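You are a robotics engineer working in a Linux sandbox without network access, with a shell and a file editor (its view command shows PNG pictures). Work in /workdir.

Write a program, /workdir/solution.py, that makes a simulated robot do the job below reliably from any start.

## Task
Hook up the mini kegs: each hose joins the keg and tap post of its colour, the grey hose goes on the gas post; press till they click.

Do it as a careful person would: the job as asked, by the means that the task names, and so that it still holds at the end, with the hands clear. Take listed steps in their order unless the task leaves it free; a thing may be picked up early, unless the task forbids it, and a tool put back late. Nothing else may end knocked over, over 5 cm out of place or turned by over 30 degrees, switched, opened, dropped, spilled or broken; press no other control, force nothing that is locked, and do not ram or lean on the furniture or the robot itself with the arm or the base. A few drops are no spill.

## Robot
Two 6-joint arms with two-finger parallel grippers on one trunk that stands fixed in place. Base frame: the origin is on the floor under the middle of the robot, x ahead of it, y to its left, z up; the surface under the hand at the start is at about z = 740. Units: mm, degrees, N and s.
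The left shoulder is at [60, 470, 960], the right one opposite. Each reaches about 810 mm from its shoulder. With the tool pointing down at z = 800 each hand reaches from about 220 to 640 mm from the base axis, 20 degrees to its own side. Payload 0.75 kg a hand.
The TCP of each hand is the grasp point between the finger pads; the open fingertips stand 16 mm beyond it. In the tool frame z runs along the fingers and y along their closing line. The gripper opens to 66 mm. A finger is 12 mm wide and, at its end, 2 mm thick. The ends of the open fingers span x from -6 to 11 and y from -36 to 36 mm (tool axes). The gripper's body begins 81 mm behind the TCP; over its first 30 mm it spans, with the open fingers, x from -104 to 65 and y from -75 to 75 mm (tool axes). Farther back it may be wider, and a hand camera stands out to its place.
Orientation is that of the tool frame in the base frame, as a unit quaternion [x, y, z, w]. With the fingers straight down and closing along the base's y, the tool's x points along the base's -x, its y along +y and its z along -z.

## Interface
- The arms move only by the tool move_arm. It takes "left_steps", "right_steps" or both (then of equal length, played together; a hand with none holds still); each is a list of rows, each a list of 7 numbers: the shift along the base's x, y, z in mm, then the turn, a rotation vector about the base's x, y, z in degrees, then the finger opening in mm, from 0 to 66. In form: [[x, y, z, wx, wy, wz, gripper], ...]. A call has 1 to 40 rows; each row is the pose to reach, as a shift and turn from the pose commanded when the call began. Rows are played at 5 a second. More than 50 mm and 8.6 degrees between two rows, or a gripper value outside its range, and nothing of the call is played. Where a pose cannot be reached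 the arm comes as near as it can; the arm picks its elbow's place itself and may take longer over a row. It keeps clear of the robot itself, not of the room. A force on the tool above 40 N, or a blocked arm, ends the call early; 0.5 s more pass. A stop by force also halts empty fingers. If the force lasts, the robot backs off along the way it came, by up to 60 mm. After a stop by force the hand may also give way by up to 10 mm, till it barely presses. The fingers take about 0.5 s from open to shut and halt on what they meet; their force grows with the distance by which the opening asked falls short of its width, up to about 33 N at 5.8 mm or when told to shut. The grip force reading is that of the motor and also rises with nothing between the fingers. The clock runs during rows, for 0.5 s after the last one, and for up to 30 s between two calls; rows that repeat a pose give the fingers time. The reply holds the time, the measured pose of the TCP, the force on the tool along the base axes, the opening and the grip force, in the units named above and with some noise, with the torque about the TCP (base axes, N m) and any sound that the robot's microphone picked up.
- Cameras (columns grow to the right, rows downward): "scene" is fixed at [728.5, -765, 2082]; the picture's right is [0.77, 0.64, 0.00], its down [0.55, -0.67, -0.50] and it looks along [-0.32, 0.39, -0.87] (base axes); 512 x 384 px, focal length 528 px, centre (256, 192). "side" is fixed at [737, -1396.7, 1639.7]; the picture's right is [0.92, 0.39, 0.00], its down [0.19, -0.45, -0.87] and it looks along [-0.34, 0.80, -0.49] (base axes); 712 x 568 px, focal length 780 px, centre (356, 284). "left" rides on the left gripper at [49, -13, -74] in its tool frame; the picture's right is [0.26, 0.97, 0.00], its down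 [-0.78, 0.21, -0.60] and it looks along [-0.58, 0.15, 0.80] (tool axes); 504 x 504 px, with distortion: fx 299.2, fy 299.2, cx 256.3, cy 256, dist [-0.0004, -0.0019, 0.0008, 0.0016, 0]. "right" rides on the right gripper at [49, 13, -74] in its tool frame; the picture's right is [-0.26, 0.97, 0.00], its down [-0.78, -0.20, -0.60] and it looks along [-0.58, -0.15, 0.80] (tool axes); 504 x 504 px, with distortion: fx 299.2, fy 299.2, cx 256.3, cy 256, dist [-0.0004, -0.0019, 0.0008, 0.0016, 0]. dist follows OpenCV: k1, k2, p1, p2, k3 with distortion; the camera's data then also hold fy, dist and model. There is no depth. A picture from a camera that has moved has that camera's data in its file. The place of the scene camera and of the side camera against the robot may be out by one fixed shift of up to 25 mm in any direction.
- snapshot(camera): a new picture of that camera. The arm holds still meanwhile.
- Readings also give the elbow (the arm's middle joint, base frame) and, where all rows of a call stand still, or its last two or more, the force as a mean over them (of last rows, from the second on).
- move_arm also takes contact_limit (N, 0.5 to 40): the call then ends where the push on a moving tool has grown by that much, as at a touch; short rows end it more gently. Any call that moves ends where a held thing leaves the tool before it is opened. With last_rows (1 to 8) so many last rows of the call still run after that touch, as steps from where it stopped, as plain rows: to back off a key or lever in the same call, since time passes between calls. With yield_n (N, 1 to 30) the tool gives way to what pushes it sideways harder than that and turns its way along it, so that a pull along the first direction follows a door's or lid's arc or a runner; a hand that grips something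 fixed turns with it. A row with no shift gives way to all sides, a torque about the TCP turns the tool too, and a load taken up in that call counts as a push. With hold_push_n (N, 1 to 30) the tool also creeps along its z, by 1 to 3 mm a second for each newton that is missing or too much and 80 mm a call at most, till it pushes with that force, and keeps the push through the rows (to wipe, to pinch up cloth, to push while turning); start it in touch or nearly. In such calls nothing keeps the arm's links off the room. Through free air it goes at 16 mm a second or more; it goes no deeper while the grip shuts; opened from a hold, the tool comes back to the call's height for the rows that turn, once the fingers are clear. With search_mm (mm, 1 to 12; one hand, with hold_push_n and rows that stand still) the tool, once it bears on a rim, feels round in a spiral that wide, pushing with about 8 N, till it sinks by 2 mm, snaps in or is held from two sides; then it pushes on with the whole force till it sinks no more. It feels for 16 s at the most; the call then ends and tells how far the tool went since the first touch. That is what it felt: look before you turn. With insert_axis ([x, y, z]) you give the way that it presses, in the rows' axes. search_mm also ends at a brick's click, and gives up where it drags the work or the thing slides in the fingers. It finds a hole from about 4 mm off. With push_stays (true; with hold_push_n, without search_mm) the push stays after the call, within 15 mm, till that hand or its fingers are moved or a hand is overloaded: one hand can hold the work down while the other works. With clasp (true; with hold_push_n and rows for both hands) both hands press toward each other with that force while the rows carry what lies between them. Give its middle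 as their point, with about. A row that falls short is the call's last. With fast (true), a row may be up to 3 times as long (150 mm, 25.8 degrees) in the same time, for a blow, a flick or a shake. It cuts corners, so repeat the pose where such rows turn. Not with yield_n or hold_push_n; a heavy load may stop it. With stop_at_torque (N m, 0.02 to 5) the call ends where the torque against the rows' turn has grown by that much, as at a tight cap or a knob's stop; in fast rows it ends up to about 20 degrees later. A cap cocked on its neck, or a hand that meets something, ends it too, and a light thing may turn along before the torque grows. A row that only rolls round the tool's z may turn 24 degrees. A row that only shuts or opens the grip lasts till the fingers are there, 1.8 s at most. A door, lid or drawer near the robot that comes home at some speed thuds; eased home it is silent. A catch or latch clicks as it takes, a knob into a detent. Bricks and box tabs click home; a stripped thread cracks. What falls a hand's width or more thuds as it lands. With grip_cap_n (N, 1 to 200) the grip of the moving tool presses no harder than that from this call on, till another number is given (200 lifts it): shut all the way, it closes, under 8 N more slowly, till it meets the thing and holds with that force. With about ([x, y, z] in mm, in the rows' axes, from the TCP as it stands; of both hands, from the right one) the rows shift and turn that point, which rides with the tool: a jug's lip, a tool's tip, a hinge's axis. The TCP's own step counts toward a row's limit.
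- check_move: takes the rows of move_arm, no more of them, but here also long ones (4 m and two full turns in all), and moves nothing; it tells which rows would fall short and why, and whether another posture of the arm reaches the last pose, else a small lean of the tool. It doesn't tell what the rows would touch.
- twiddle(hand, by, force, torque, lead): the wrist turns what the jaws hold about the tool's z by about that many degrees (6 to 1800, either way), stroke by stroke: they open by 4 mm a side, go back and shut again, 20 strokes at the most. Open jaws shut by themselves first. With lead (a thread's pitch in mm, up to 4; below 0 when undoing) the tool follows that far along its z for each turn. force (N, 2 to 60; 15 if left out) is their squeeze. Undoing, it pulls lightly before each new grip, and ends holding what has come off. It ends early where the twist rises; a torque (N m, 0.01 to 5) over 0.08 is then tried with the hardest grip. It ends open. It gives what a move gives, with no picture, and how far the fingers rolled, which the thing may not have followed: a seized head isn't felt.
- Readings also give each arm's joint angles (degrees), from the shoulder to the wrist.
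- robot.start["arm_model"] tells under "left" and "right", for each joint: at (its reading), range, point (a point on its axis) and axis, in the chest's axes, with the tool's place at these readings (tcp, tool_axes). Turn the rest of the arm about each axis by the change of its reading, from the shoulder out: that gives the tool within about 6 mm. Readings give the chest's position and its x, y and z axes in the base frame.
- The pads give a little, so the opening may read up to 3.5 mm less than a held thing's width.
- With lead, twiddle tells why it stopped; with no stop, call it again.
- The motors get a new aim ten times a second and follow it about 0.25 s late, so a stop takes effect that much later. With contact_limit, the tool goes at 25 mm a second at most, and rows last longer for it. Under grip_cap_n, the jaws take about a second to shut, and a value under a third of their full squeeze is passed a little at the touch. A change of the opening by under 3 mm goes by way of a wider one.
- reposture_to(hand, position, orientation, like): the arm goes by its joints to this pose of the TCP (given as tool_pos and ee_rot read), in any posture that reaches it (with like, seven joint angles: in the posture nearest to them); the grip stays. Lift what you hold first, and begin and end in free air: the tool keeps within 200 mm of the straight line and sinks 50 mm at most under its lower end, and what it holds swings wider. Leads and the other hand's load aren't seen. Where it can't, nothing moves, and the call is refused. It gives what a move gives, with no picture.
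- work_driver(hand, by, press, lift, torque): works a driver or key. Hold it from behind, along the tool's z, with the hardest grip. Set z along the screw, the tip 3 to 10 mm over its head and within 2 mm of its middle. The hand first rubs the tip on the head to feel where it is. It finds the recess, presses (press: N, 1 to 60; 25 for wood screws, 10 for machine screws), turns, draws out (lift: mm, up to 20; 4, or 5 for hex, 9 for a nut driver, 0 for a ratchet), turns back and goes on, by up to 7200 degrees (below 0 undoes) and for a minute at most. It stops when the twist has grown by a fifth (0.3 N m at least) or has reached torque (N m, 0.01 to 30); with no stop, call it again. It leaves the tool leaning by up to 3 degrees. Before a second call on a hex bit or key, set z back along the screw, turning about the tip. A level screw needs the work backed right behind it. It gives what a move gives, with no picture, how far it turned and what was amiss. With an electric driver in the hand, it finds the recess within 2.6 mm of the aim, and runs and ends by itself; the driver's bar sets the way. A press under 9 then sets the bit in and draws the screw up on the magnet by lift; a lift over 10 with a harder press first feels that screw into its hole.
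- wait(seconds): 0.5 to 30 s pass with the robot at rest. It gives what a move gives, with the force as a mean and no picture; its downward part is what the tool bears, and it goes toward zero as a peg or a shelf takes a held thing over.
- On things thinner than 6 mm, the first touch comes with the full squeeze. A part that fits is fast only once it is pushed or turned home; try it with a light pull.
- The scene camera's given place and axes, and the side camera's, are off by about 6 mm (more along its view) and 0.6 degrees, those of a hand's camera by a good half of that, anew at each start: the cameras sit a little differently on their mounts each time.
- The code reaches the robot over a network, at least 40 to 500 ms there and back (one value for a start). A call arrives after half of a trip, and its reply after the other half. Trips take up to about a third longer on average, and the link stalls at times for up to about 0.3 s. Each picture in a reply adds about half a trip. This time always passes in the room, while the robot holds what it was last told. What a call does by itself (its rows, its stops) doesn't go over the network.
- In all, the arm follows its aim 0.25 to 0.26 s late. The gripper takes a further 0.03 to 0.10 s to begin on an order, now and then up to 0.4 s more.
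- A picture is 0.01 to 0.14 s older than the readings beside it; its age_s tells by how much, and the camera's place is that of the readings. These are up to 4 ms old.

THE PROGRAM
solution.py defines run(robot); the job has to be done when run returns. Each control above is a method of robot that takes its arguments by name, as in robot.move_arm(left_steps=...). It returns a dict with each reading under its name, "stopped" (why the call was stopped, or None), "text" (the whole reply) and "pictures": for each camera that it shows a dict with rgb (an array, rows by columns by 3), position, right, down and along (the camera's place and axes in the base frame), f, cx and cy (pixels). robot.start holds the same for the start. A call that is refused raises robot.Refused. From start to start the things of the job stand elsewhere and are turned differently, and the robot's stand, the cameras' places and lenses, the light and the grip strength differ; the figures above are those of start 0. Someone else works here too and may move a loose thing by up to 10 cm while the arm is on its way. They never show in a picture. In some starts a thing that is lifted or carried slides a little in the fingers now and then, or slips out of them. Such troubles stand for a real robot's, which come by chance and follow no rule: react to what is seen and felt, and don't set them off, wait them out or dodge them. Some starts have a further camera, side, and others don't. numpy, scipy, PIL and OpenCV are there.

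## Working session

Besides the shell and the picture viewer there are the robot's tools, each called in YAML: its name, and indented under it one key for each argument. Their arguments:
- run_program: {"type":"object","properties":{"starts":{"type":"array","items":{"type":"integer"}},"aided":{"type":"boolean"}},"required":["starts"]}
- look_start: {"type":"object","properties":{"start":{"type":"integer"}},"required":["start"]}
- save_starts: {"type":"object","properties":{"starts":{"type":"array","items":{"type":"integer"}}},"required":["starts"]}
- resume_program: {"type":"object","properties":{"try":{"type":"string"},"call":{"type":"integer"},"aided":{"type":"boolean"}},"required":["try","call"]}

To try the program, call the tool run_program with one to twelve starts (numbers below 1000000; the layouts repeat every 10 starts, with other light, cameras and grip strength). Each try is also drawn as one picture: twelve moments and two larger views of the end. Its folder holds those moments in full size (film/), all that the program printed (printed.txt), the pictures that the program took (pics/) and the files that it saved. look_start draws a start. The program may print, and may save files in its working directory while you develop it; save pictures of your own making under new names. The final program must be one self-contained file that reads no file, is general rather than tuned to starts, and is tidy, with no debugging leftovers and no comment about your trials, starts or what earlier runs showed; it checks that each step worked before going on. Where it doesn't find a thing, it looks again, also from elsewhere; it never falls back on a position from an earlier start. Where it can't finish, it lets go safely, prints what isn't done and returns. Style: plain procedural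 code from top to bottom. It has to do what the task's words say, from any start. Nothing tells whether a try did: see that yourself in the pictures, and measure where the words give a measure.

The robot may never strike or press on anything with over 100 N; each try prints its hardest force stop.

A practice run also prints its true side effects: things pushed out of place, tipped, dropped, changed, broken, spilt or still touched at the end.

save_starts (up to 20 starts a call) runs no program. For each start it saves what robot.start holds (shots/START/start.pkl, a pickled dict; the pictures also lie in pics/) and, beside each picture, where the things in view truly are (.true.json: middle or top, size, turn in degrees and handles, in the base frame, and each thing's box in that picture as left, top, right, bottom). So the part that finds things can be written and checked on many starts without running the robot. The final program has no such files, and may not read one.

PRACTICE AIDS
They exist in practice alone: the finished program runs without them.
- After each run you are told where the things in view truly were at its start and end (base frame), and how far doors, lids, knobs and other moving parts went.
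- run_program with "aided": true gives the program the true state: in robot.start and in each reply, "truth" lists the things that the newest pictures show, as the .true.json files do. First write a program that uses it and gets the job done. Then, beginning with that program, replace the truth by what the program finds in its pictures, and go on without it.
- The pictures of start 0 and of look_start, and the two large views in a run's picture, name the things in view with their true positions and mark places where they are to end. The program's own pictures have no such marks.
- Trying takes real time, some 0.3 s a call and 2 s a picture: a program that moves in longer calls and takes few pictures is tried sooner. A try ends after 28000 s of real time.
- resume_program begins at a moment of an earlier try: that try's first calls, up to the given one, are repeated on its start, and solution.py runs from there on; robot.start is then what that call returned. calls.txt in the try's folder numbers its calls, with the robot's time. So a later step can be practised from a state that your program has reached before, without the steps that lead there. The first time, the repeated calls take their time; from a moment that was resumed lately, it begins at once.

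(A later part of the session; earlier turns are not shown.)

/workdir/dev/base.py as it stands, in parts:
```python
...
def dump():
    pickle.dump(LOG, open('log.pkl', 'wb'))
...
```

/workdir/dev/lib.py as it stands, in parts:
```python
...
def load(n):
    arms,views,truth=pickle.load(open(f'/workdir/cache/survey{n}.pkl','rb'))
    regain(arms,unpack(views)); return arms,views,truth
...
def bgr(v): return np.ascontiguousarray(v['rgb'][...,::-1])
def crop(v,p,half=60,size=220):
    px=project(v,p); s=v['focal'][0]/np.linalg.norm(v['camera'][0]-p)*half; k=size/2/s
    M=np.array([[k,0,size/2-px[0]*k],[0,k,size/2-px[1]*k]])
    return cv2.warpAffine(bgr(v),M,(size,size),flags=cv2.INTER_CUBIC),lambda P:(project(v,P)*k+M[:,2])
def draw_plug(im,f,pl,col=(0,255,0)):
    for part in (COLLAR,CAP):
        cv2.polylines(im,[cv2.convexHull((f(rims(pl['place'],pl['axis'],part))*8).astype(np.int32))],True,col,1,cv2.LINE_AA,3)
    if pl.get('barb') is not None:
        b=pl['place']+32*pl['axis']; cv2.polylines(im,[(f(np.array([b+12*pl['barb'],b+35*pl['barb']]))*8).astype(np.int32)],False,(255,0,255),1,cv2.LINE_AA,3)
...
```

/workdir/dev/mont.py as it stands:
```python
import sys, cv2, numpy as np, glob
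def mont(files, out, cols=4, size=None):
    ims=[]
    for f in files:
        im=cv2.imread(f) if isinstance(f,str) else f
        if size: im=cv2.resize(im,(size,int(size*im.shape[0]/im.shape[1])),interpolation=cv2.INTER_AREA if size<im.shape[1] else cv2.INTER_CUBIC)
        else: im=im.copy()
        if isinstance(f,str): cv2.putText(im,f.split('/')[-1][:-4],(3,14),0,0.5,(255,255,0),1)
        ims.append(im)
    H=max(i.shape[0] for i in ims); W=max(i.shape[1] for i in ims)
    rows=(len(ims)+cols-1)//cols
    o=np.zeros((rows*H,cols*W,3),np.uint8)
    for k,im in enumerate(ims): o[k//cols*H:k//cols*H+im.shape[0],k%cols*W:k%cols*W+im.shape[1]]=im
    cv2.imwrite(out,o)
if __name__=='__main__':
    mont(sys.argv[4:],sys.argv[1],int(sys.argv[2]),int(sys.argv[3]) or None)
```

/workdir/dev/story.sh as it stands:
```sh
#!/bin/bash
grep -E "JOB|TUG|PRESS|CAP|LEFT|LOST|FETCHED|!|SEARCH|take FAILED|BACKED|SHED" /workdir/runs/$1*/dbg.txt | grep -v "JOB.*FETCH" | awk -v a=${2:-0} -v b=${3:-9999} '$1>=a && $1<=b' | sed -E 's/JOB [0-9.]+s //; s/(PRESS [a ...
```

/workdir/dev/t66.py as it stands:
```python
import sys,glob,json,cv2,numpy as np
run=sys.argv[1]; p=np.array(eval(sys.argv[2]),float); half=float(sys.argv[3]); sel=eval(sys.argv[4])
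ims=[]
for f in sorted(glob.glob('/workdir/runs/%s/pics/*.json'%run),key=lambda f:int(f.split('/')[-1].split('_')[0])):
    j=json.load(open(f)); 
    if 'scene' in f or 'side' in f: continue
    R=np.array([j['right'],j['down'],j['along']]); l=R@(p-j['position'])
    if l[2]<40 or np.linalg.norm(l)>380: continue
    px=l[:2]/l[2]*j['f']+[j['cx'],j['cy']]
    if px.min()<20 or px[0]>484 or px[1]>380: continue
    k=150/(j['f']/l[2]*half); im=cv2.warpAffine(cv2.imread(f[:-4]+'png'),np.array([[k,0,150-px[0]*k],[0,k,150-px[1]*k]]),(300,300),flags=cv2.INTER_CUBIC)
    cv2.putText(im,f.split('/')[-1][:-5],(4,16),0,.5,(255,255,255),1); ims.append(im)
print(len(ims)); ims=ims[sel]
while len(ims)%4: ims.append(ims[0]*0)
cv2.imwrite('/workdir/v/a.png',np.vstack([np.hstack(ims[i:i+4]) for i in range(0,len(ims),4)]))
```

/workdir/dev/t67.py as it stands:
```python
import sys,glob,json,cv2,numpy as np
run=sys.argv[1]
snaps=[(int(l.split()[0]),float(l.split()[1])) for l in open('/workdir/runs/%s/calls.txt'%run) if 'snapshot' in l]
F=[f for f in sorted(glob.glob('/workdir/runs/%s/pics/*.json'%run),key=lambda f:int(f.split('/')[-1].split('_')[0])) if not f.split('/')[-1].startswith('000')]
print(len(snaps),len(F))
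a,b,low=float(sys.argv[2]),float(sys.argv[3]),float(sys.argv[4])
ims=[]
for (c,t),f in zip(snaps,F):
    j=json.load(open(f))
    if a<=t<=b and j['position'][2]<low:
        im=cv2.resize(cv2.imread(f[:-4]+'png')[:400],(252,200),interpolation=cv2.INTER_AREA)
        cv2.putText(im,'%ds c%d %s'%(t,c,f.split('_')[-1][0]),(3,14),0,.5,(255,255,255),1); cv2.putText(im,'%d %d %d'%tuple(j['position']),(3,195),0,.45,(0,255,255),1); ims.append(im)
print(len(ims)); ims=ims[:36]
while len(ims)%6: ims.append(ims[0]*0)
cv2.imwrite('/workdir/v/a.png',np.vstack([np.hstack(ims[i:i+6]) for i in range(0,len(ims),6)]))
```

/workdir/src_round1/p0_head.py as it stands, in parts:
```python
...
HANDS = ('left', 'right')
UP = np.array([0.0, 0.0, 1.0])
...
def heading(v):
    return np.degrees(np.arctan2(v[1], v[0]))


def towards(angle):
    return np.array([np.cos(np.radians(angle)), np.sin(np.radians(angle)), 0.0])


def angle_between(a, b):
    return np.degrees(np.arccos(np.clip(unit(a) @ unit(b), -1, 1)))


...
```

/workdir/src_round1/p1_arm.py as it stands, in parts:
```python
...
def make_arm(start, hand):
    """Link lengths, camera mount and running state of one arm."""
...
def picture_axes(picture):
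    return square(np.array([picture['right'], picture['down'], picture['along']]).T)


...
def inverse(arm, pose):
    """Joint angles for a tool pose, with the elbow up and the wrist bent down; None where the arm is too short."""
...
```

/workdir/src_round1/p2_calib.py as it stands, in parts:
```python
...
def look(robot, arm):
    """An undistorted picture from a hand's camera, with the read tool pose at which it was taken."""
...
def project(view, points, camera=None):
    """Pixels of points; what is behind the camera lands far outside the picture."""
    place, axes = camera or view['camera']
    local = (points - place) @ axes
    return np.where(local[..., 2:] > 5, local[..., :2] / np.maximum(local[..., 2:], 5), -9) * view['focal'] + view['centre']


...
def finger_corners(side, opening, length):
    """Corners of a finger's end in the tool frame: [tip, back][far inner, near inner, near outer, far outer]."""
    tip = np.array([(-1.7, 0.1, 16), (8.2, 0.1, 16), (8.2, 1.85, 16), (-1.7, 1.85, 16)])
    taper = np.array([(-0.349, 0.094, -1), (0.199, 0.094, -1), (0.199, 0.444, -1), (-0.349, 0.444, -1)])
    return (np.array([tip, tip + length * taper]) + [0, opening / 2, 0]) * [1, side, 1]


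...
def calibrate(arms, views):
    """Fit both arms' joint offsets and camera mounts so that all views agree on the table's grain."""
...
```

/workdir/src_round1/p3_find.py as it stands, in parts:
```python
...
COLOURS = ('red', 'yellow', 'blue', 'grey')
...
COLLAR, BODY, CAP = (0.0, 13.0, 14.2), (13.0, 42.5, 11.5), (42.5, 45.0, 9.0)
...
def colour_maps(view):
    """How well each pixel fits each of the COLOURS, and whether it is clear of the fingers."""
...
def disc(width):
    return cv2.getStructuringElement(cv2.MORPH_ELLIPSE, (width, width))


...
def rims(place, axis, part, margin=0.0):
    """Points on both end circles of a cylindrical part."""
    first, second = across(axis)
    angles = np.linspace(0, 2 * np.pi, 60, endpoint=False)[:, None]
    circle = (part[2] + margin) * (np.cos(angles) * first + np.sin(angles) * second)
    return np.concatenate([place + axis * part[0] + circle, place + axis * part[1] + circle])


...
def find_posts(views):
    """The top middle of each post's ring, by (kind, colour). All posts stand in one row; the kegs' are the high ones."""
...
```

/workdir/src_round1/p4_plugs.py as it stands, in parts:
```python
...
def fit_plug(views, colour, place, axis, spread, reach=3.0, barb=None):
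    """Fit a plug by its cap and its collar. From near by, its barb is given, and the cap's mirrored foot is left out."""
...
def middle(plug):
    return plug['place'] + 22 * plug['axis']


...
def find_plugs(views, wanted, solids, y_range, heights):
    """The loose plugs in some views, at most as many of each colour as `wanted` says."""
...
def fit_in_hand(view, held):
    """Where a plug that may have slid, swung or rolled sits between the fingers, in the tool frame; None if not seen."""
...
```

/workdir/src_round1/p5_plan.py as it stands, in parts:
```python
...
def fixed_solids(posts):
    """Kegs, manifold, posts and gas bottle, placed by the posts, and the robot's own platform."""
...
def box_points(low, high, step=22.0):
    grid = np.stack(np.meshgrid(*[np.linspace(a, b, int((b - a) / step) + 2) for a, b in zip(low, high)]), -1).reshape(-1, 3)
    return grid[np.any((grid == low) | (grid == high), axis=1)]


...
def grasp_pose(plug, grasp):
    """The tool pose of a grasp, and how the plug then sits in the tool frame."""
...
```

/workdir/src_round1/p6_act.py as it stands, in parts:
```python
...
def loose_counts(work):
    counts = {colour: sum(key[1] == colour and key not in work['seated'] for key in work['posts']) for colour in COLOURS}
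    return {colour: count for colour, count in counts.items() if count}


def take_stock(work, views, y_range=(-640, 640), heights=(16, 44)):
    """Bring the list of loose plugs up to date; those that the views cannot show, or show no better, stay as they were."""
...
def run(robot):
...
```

View /workdir/v/a.png

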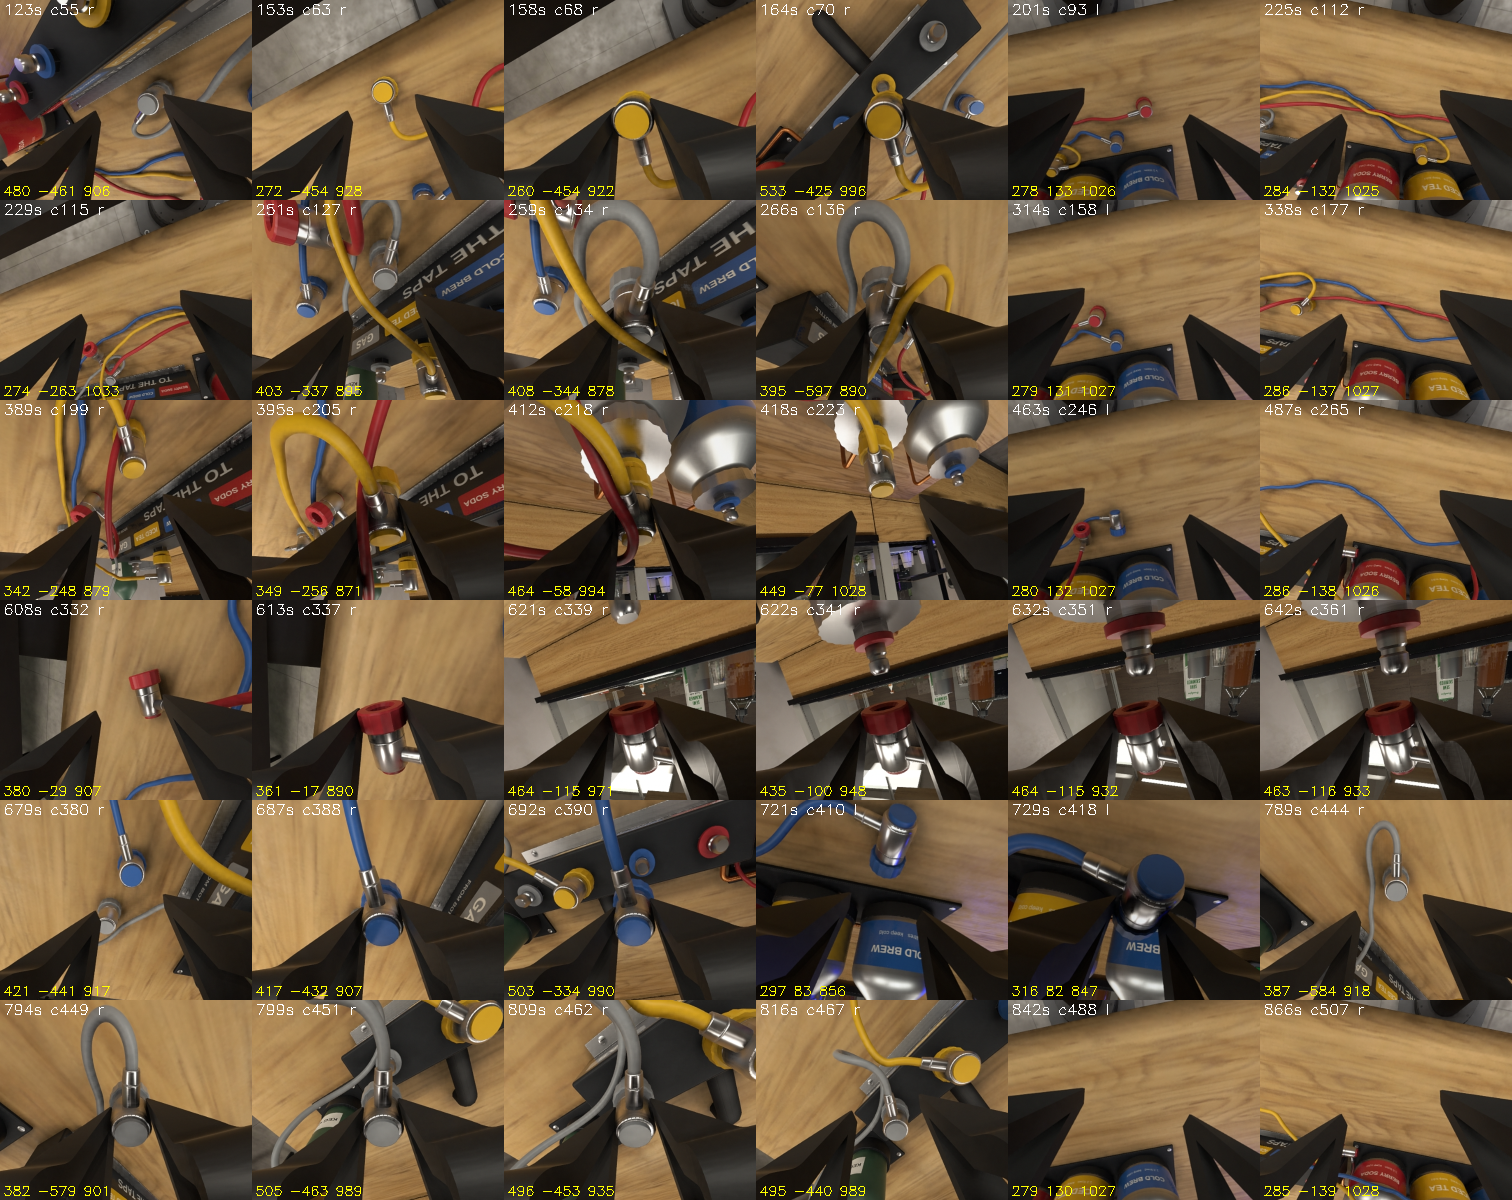

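```bash
cd /workdir && for d in runs/0[3-5]*_start*4; do [ -f $d/dbg.txt ] && { echo == $d; dev/story.sh $(basename $d) 0 420 105; }; done | tail -75; sed -n 50,64p runs/059_start414/calls.txt | tr '\n' ';'; python dev/t67.py 058_start334 80 700 1020
```

```text
== runs/045_start144
 196 STAND tap grey right 27 15 195 0 5 gre[ 462 -394 761] t1 b120 m0.25 
 234 LEFT gre[ 365 -560 763] t5 b-130 m0.00
 270 SEAT tap yellow right 27 -20 0 0 0 yel[ 273 -471 761] t0 b-8 m0.60 
 306 PRESS ON b149
 324 CAP True -3/13N<3t1>10 -7/16N<0t2>1-1* -7/4N<0t1>1-1 r [ 1 -1]|
 332 SEAT keg yellow right 9 45 285 0 4 yel[454 -52 762] t0 b88 m0.62 
 371 LEFT yel[ 368 -111 765] t0 b-148 m0.00
== runs/047_start154
 240 STAND tap grey right 27 15 180 0 5 gre[ 461 -394 762] t2 b120 m0.21 
 292 LEFT gre[ 385 -561 763] t1 b-40 m0.00
 337 SEAT tap yellow right 27 -20 0 0 0 yel[ 272 -470 762] t0 b-8 m0.54 
 386 PRESS ON b149
 408 CAP True 3
 418 SEAT keg yellow right 9 45 285 0 4 yel[454 -53 763] t1 b86 m0.61 
50 112.7 s move_arm;51 112.7 s snapshot;52 119.2 s move_arm;53 119.3 s snapshot;54 123.4 s move_arm;55 123.5 s snapshot;56 128.1 s move_arm;57 128.2 s snapshot;58 134.1 s move_arm;59 134.2 s snapshot;60 141.4 s move_arm;61 141.4 s snapshot;62 153.0 s move_arm;63 153.1 s snapshot;64 154.5 s move_arm;129 129
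20
```

View /workdir/v/a.png

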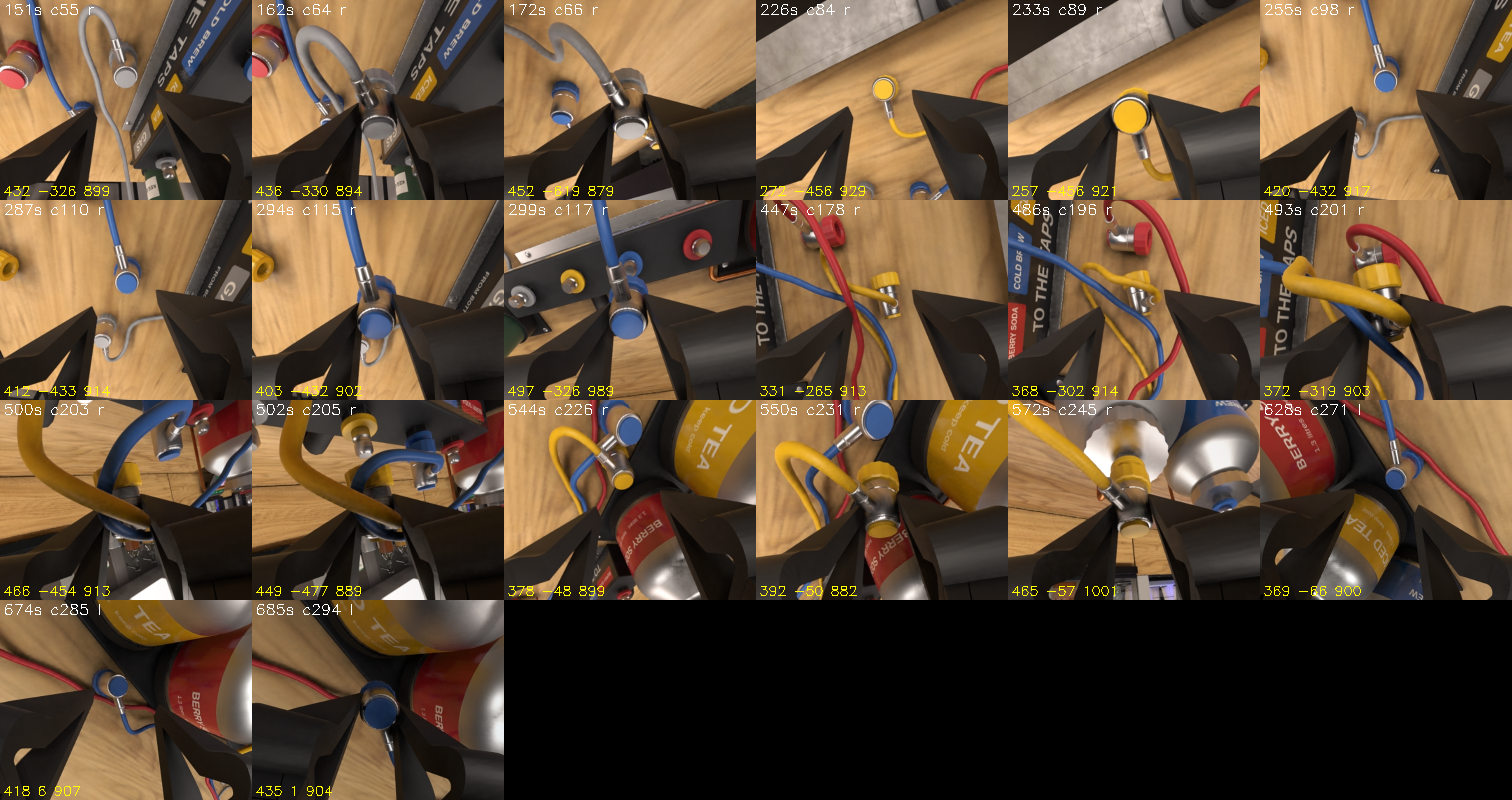

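```bash
cd /workdir && python dev/t66.py 059_start414 520,-200,800 130 "slice(None,None,9)"; awk '{printf "%s", ($4=="snapshot"? "S" : ($4=="wait"?"w":"m"))} NR%100==0 {print " " $2}' runs/059_start414/calls.txt
```

```text
120
mSSmSSmSSmSSmSSmSSmSSmSSmSSmSSmSmSmSmmSmSmSmSmSmSmSmSmSmSmSmSmSmmmmSmSmmmmmmmmmmmmSmSmSmmSSmSSmSSmSS 209.7
mSSmSSmSSmSSmSSmSSmmSmSmSmSmmmmmmSmSmmmmmmmSmSmSmSmSmmSSmSSmSSmSSmSSmSSmSSmSSmSSmSSmmSmSmSmSmSmSmmSm 390.5
mmmmSmSmmmmmmmmmmSmmmmSmmmmmmmmmmmmSmSmSmmSSmSSmSSmSSmSSmSSmSSmSSmSSmSSmmSmSmSmmSmSmmmmmmmmmmmmmmmmm 550.9
mmmmmmmmmmmSmSmSmmSmSmSmmSmSmSmSmmmmSmSmSmmmmmmmmmSmmmmmmmmmSmmmmmmmmmmmmSmSmSmSmmmmmmmSmSmmmmmmmmmm 702.8
mmmSmSmSmSmmmmmmmSmSmSmmmmmmmmmmmmmmSmSmSmmSmmmmSmSmmmmmmmmmmSmmmmSmmmmmmmmmmmmmmmmmSSmSSmSSmSSmSSmS 858.1
SmSSmSSmSSmSSmmmmmmmmmmmmmmmmmmmmmmmmmmmmmmmSmSmSmSmSmSmSmSmSmSmSmmSmmmmmmmmmmmmmmmmmmmSmmmmmmmmmmmm 1009.3
mmmmmmSmSmmSmSmmSSmSSmSSmSSmSSmSSmSSmSSmSSmSSmmmSmmmmmmmmmmmmmmmmmmSmmmmmmmmmmmmmmmmmmmmmSSmSSmSSmSS 1159.8
mSSmSSmSSmSSmSSmSSmmmmmmmmmmmmmmmmmmmmmmmmmmmmmmSmSmSmmSSmSSmSSmSSmSSmSSmSSmSSmSSmSSmmSmSmSmmmmmmmmm 1314.5
mmmmmmmmmmmmmmmSmSmSmmmmmmmmmSmSmmSmmmmmmmmmmSmSmmSmmmmmmmmmmmmmmmmmmmmmSmSmSmmSSmSSmSSmSSmSSmSSmSSm 1498.0
SSmSSmSSmmSmSmSmSmSmSmSmSmmSmmmmmmmmmmmmmmmmmmmSmmmmmmmmmmmmmmmmmmSmSmmSmSmmSSmSSmSSmSSmSSmSSmSSmSSm 1674.6
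SSmSSmmmSmmmmmmmmmmmmmmmmmmmSmmmmmmmmmmmmmmmmmSmmmmSmSmmmmmmmmmmmmmSmSmSmSmSmSmSmSmmSmmSmSmSmmSmSmmS 1846.7
mSmSmmSSmSSmSSmSSmSSmSSmSSmSSmSSmSSmmSmSmSmmmmmmmmmmmmmmmmmmmSmSmSmmSSmSSmSSmSSmSSmSSmSSmSSmSSmSSmmm 2021.1
mmmmmmmmmmmmmmmmmmmSmSmmSmSmSmmmmmmmmmmmmmmmmmmmmmSmSmSmmSSmSSmSSmSSmSSmSSmSSmSSmSSmSSmmSmSmSmSmSmSm 2208.0
SmSmSmSmmSmSm
```

View /workdir/v/a.png

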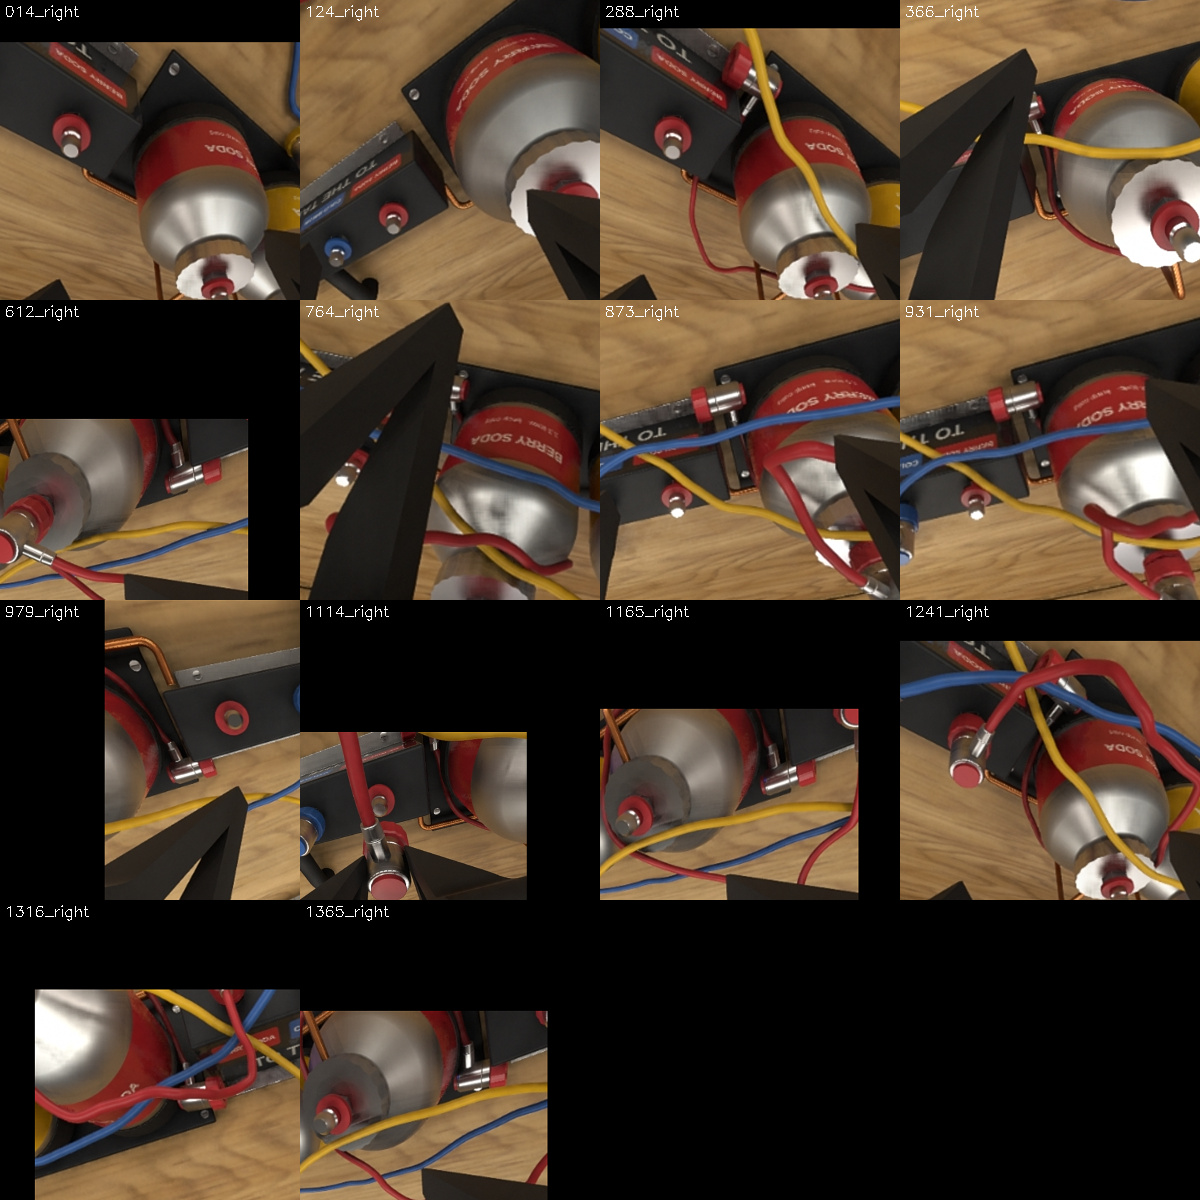

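```bash
cd /workdir && ls runs/*/views.pkl | wc -l; cat > dev/t68.py <<'EOF'
exec(open('/workdir/dev/lib.py').read())
import re
out=[]
for f in sorted(glob.glob('/workdir/runs/0[3-9]*/views.pkl')):
    try: arms,posts,V=pickle.load(open(f,'rb'))
    except Exception as e: continue
    name=f.split('/')[3]
    for i,v in enumerate(V):
        if 'prior' in v and 'gain' in v and v['opening']>17:
            first='prior' not in V[i-1]
            out.append(dict(v,run=name,first=first,truth=None,prior={k:v['prior'][k] for k in ('colour','place','axis','barb','width')},fit=None if v['fit'] is None else {k:v['fit'][k] for k in ('colour','place','axis','barb','width')}))
pickle.dump(out,open('/workdir/cache/inhand.pkl','wb')); print(len(out),sum(v['first'] for v in out),len({v['run'] for v in out}))
EOF
python dev/t68.py
```

```text
96
1039 355 47
```

```bash
cd /workdir && cat > dev/t69.py <<'EOF'
exec(open('/workdir/dev/lib.py').read())
V=[v for v in pickle.load(open('/workdir/cache/inhand.pkl','rb')) if v['first']]
def band(view,colour):
    place,axes=view['tool']
    window=np.zeros(view['rgb'].shape[:2],np.uint8)
    cv2.fillConvexPoly(window,cv2.convexHull(project(view,place+box_points((-6,-14,-45),(12,14,16))@axes.T).astype(np.int32)),1)
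    best=window*0
    for other,fit in zip(COLOURS[:3],colour_maps(view)[0]):
        if other!=colour:
            m=cv2.morphologyEx((fit>0.4).astype(np.uint8),cv2.MORPH_CLOSE,disc(3))
            m=cv2.morphologyEx(m,cv2.MORPH_OPEN,disc(13))&~cv2.dilate(cv2.morphologyEx(m,cv2.MORPH_OPEN,disc(41)),disc(15))&window
            if m.sum()>best.sum(): best=m
    return best,window
R=[]
for v in V:
    w=dict(v,rgb=cv2.imdecode(v['rgb'],1)); w.pop('maps',0)
    m,win=band(w,v['prior']['colour'])
    if m.sum()>0:
        im=bgr(w).copy()
        for mm,c in ((m,(0,255,0)),(win,(255,255,255))): cv2.drawContours(im,cv2.findContours(mm,cv2.RETR_LIST,1)[0],-1,c,1)
        im=cv2.resize(im[60:,70:440],(185,222),interpolation=cv2.INTER_AREA); cv2.putText(im,'%s #%d %d'%(v['run'].replace('_start','-'),v['n'],m.sum()),(2,12),0,.42,(0,255,255),1)
        R.append((int(m.sum()),im))
R.sort(key=lambda r:-r[0]); print(len(V),[r[0] for r in R])
ims=[r[1] for r in R[:40]]
while len(ims)%8: ims.append(ims[0]*0)
cv2.imwrite('/workdir/v/a.png',np.vstack([np.hstack(ims[i:i+8]) for i in range(0,len(ims),8)]))
EOF
python dev/t69.py
```

```text
355 [6624, 6482, 5685, 5166, 4908, 4408, 4291, 4236, 4131, 3783, 3699, 3693, 3467, 3415, 3253, 3223, 3056, 2934, 2871, 2836, 2689, 2402, 2347, 2337, 2307, 2279, 2267, 2263, 2244, 2185, 2153, 2145, 2084, 2046, 2044, 2042, 2032, 1991, 1870, 1832, 1809, 1789, 1785, 1767, 1644, 1624, 1604, 1595, 1593, 1567, 1540, 1530, 1510, 1484, 1473, 1450, 1432, 1432, 1417, 1377, 1305, 1278, 1230, 1175, 1172, 1167, 1159, 1118, 1115, 1112, 1043, 1029, 1028, 986, 985, 907, 904, 851, 841, 803, 792, 784, 768, 762, 722, 721, 621, 611, 566, 560, 546, 540, 537, 505, 504, 502, 495, 463, 444, 417, 396, 378, 376, 365, 344, 315, 295, 294, 293, 284, 273, 261, 258, 256, 250, 238, 233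, 227, 181, 165, 161, 150, 147, 141, 138, 137, 124, 121, 121, 107, 82, 70, 64, 42, 42, 36, 14, 6]
```

View /workdir/v/a.png

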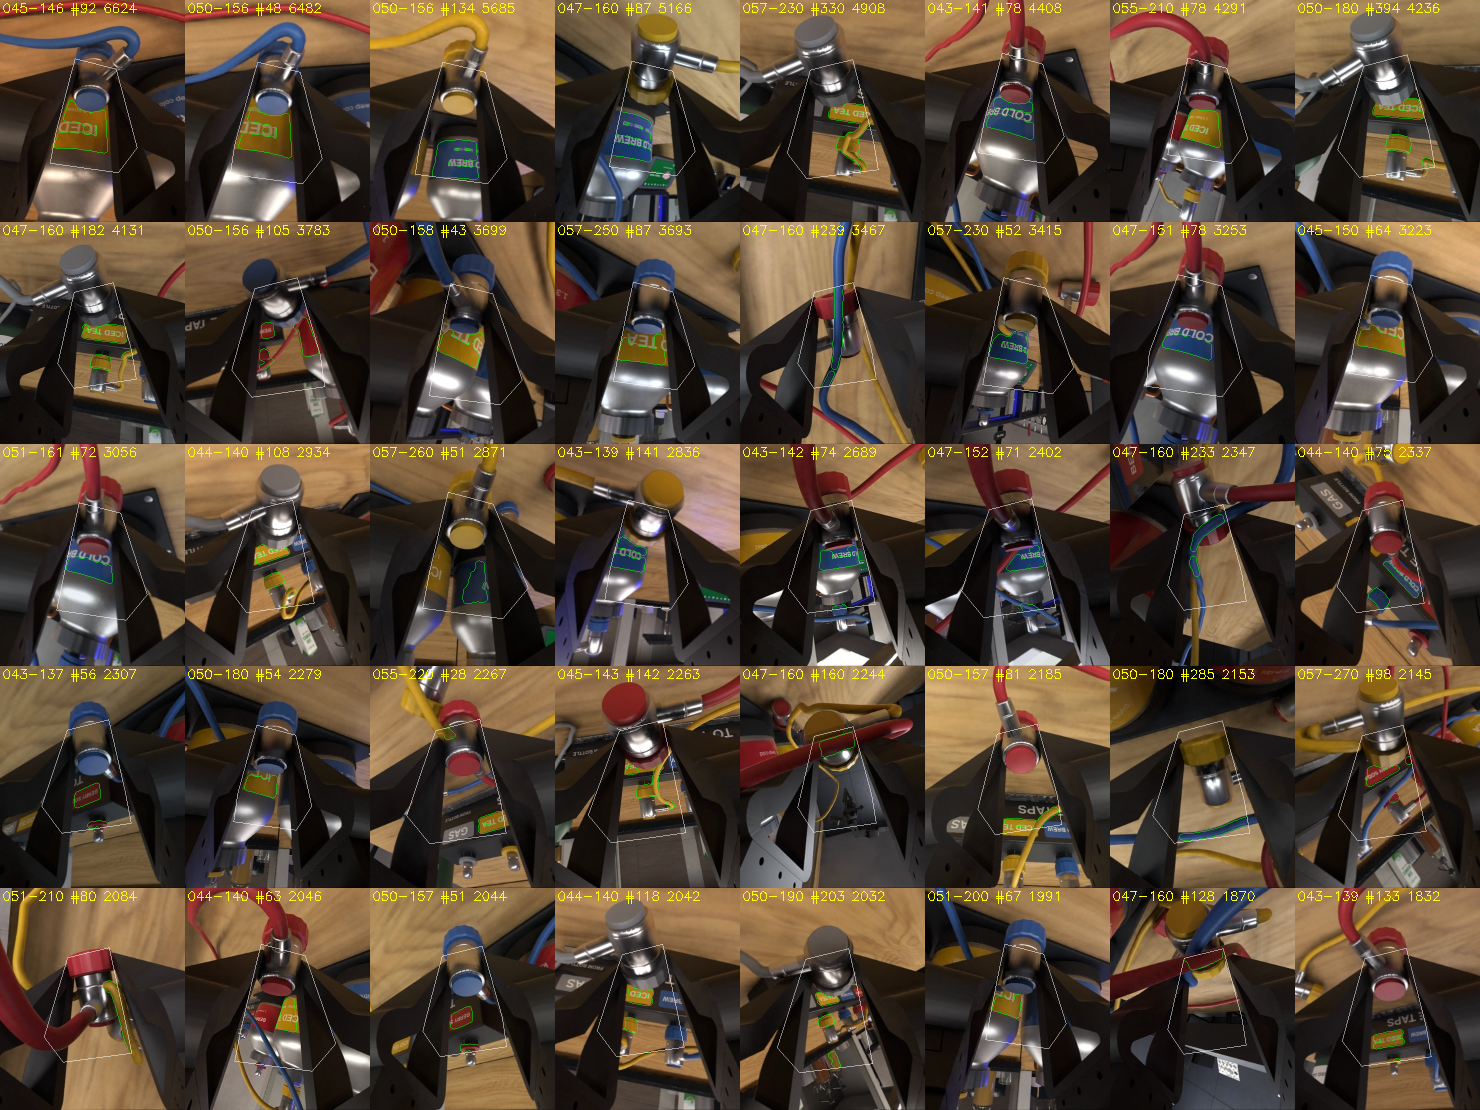

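```bash
cd /workdir && python - <<'EOF'
import re
s=open('dev/t69.py').read()
a=s.index('def band'); b=s.index('R=[]')
s=s[:a]+'''def band(view,held):
    place,axes=view['tool']
    window=np.zeros(view['rgb'].shape[:2],np.uint8)
    for shape in [finger_corners(side,view['opening'],45).reshape(8,3) for side in (-1,1)]+[rims(held['place'],held['axis'],part) for part in (COLLAR,BODY)]:
        cv2.fillConvexPoly(window,cv2.convexHull(project(view,place+shape@axes.T).astype(np.int32)),1)
    best=window*0
    for other,fit in zip(COLOURS[:3],colour_maps(dict(view,opening=999))[0]):
        if other!=held['colour']:
            m=cv2.morphologyEx((fit>0.3).astype(np.uint8),cv2.MORPH_CLOSE,disc(3))
            m=cv2.morphologyEx(m&window,cv2.MORPH_OPEN,disc(11))
            if m.sum()>best.sum(): best=m
    return best,window
'''+s[b:].replace("v['prior']['colour']","v['fit'] or v['prior']")
open('dev/t69.py','w').write(s)
EOF
python dev/t69.py
```

```text
355 [6262, 5598, 3132, 2612, 2462, 2172, 1219, 1203, 1065, 825, 759, 728, 674, 633, 571, 541, 537, 454, 444, 424, 420, 415, 376, 373, 362, 354, 340, 308, 294, 267, 230, 183, 170, 167, 164, 159, 139, 118, 111, 100, 89]
```

View /workdir/v/a.png

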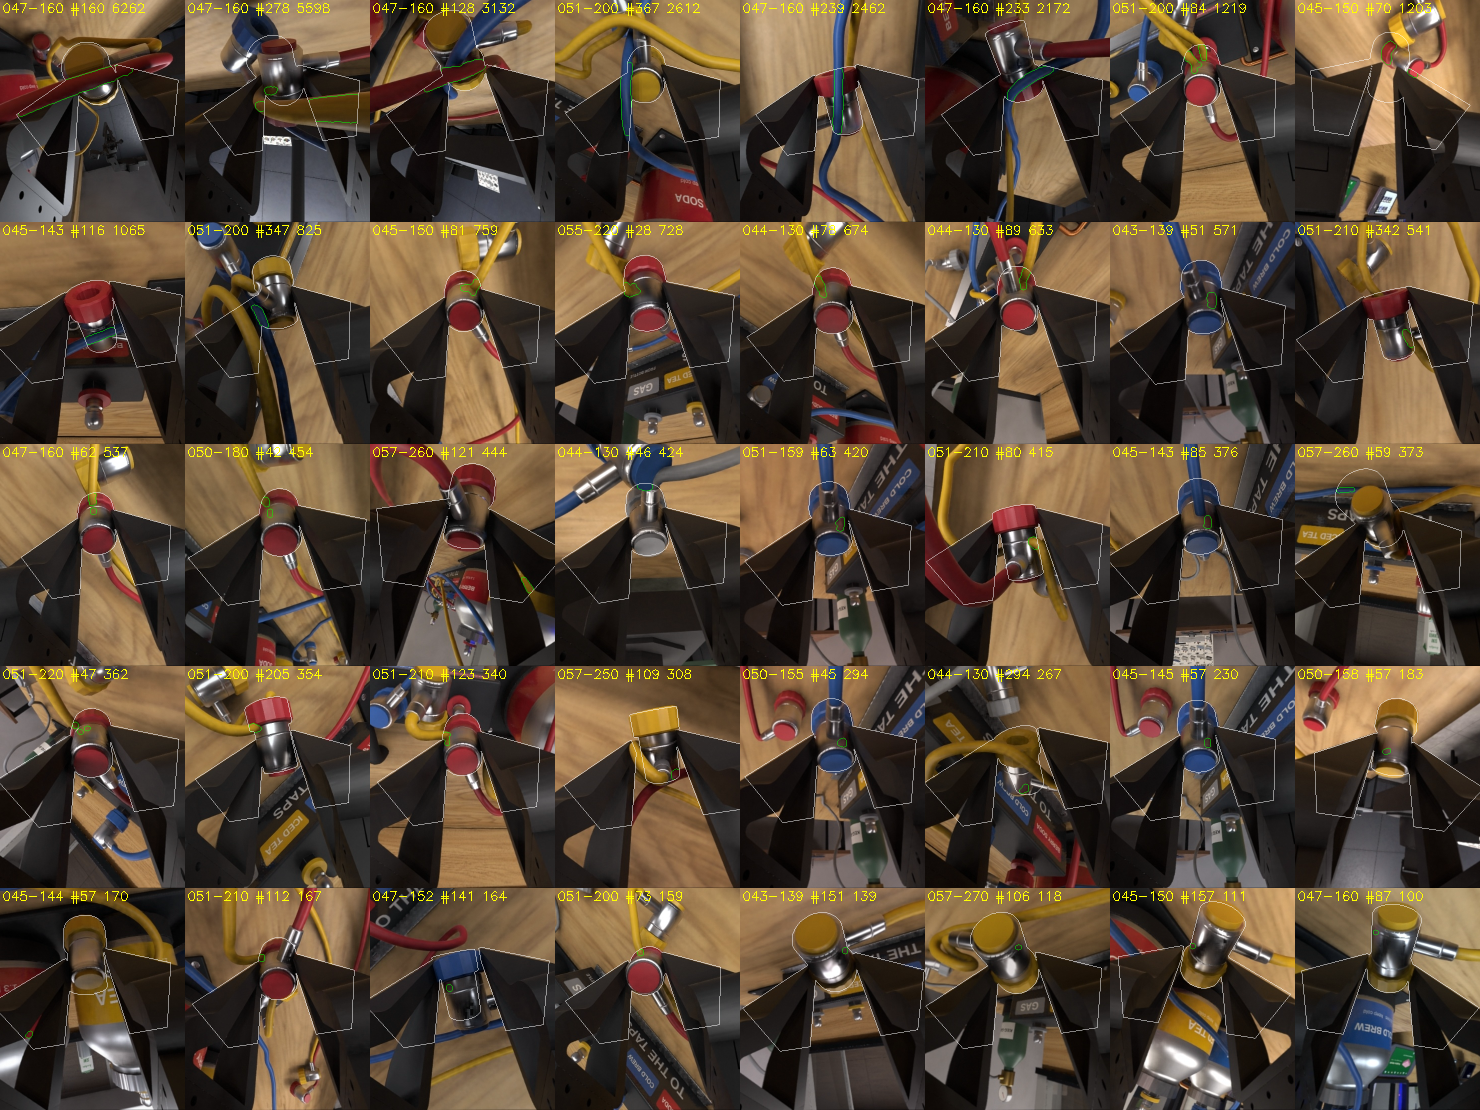

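save_starts:
  starts: [414,334]

```text
shots/414: start.pkl, pics/000_scene.true.json, pics/000_right.true.json, pics/000_left.true.json, pics/000_side.true.json
shots/334: start.pkl, pics/000_scene.true.json, pics/000_right.true.json, pics/000_left.true.json, pics/000_side.true.json
```

```bash
cd /workdir && cat >> dev/lib.py <<'EOF'
def load_clean(run):
    import json,os
    cache=f'/workdir/cache/clean{run}.pkl'
    st=pickle.load(open('/workdir/shots/%s/start.pkl'%run.split('start')[1],'rb'))
    arms={h:make_arm(st,h) for h in HANDS}
    snaps=[(int(l.split()[0]),float(l.split()[1])) for l in open('/workdir/runs/%s/calls.txt'%run) if 'snapshot' in l]
    F=[f for f in sorted(glob.glob('/workdir/runs/%s/pics/*.json'%run),key=lambda f:int(f.split('/')[-1].split('_')[0])) if not f.split('/')[-1].startswith('000')]
    files={c:(t,f) for (c,t),f in zip(snaps,F)}
    def get(c,opening=66.0):
        t,f=files[c]; j=json.load(open(f)); h=f.split('_')[-1][:-5]; arm=arms[h]
        j['rgb']=cv2.imread(f[:-4]+'png')[...,::-1]; j['position']=np.array(j['position'])
        axes=picture_axes(j)@arm['mount'][1].T; arm['read']=(j['position']-axes@arm['mount'][0],axes); arm['joints']=inverse(arm,arm['read']); arm['opening']=opening
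        class R:
            def snapshot(s,camera): return dict(pictures={h:j})
        v=look(R(),arm); v['n']=c; v['clock']=t; return v
    if os.path.exists(cache):
        a,posts=pickle.load(open(cache,'rb')); arms.update(a)
    else:
        V=[get(c) for c in list(files)[:20]]; print(calibrate(arms,V)); posts=find_posts(V); pickle.dump((arms,posts),open(cache,'wb'))
    work=dict(robot=None,arms=arms,posts=posts,fixed=fixed_solids(posts),plugs=[],seated={},wrenched=[],snags=[],failed=[],stood=[],slid=[],fetched=[],refused=[],fouled=[])
    return work,get,list(files)
def pl(p): return '%s%s t%.0f b%.0f m%.2f v%d' % (p['colour'][0:3], np.round(middle(p)).astype(int), angle_between(p['axis'], UP), heading(p['barb']), p.get('merit', 0),len(p['views']))
EOF
cat > dev/t70.py <<'EOF'
exec(open('/workdir/dev/lib.py').read())
work,get,C=load_clean('059_start414')
print({k:p.round() for k,p in work['posts'].items()})
V=[get(c) for c in C[:20]]; take_stock(work,V); print([pl(p) for p in work['plugs']])
print(C[20:40])
for i in (20,23,26,29,33):
    views=[get(c) for c in C[i:i+3]]; y=np.mean([v['camera'][0][1] for v in views])
    print(C[i:i+3],[v['camera'][0].round() for v in views],[pl(p) for p in find_plugs(views,loose_counts(work),work['fixed'],(y-170,y+170),(16,44))])
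EOF
python dev/t70.py
```

```text
True
{('keg', 'red'): array([ 537., -140.,  918.]), ('keg', 'blue'): array([538., 121., 919.]), ('keg', 'yellow'): array([538., -10., 918.]), ('tap', 'red'): array([ 538., -270.,  822.]), ('tap', 'blue'): array([ 538., -340.,  822.]), ('tap', 'yellow'): array([ 538., -410.,  822.]), ('tap', 'grey'): array([ 538., -480.,  822.])}
['red[369 149 761] t0 b-82 m0.59 v4', 'red[ 370 -414  760] t0 b157 m0.59 v4', 'yel[ 273 -470  762] t0 b-11 m0.63 v3', 'yel[456 -50 763] t1 b72 m0.63 v4', 'blu[427  83 762] t1 b-129 m0.53 v4', 'blu[ 428 -479  761] t1 b119 m0.48 v4', 'gre[ 462 -393  761] t2 b120 m0.32 v4']
[32, 34, 36, 39, 41, 43, 45, 47, 49, 51, 53, 55, 57, 59, 61, 63, 68, 70, 83, 85]
[32, 34, 36] [array([ 405.,   70., 1039.]), array([ 234.,  148., 1037.]), array([ 418.,  267., 1034.])] ['red[369 149 762] t0 b-84 m0.57 v3', 'blu[427  83 762] t1 b-130 m0.59 v2']
[39, 41, 43] [array([ 418., -537., 1048.]), array([ 230., -418., 1047.]), array([ 418., -296., 1049.])] ['red[ 370 -414  760] t0 b158 m0.56 v3', 'yel[ 274 -469  762] t1 b-10 m0.61 v2', 'blu[ 428 -479  761] t0 b119 m0.52 v3', 'gre[ 462 -393  761] t1 b120 m0.23 v3']
[45, 47, 49] [array([ 515., -169., 1036.]), array([ 322.,  -46., 1047.]), array([ 518., -268., 1035.])] ['red[ 343 -192  752] t96 b-129 m0.14 v2', 'yel[457 -49 762] t0 b72 m0.64 v2', 'gre[ 484 -251  758] t83 b-69 m0.13 v1']
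[51, 53, 55] [array([ 318., -395., 1045.]), array([ 515., -507., 1047.]), array([ 484., -461.,  907.])] ['red[ 369 -414  761] t1 b155 m0.25 v3', 'yel[ 275 -470  763] t2 b-8 m0.33 v1', 'blu[ 427 -479  762] t1 b118 m0.50 v2', 'gre[ 462 -392  764] t7 b124 m0.22 v3']
[59, 61, 63] [array([ 230., -471., 1049.]), array([ 429., -584., 1046.]), array([ 268., -456.,  926.])] ['red[ 370 -414  761] t1 b156 m0.60 v2', 'yel[ 274 -469  762] t1 b-10 m0.53 v3', 'blu[ 427 -479  763] t1 b118 m0.60 v2', 'gre[ 493 -376  765] t61 b-40 m0.16 v1']
```

```bash
cd /workdir && cat > dev/t70.py <<'EOF'
exec(open('/workdir/dev/lib.py').read())
work,get,C=load_clean('059_start414')
views=[get(c) for c in (49,51,53)]
P=find_plugs(views,loose_counts(work),work['fixed'],(-563,-223),(16,44)); print([pl(p) for p in P])
g=P[-1]; v=get(55,45.0)
r=fit_plug([v],'grey',g['place'],g['axis'],(9,9,1.5,3,3),6.0); print(r)
r2=fit_plug([v],'grey',np.array([462,-393,740.]),UP,(9,9,1.5,3,3),6.0); print(r2)
ims=[]
for w in views+[v]:
    im,f=crop(w,middle(g),45,300); draw_plug(im,f,g); ims.append(im)
row2=[crop(dict(w,rgb=np.dstack([(colour_maps(w)[0][3]*255).astype(np.uint8)]*3)),middle(g),45,300)[0] for w in views+[v]]
s=open('/workdir/dev/t69.py').read(); exec(s[s.index('def band'):s.index('R=[]')])
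row3=[]
for run,c,col,lean,w in (('059_start414',134,'grey',30,23),('059_start414',205,'yellow',45,23),('059_start414',218,'yellow',45,23),('058_start334',201,'yellow',70,23)):
    work,get,C=load_clean(run); v=get(c,w)
    held=grasp_pose(dict(colour=col,place=UP,axis=UP,barb=towards(0),lead=0),(27,lean,180,0))[1]
    held=fit_in_hand(dict(v),held) or held
    m,win=band(v,held); im=bgr(v).copy(); print(c,m.sum())
    for mm,cc in ((m,(0,255,0)),(win,(255,255,255))): cv2.drawContours(im,cv2.findContours(mm,cv2.RETR_LIST,1)[0],-1,cc,1)
    row3.append(im[80:380,110:410])
cv2.imwrite('/workdir/v/a.png',np.vstack([np.hstack(ims),np.hstack(row2),np.hstack(row3)]))
EOF
python dev/t70.py
```

```text
['red[ 369 -414  761] t1 b157 m0.50 v3', 'yel[ 274 -469  762] t1 b-8 m0.57 v2', 'blu[ 428 -479  760] t0 b119 m0.54 v3']
(array([ 427.9, -477.9,  738.3]), array([-0.,  0.,  1.]), np.float64(0.05))
(array([ 461.1, -389.4,  740.1]), array([ 0. , -0.1,  1. ]), np.float64(0.696969696969697))
134 2117
205 2602
218 3142
True
201 1510
```

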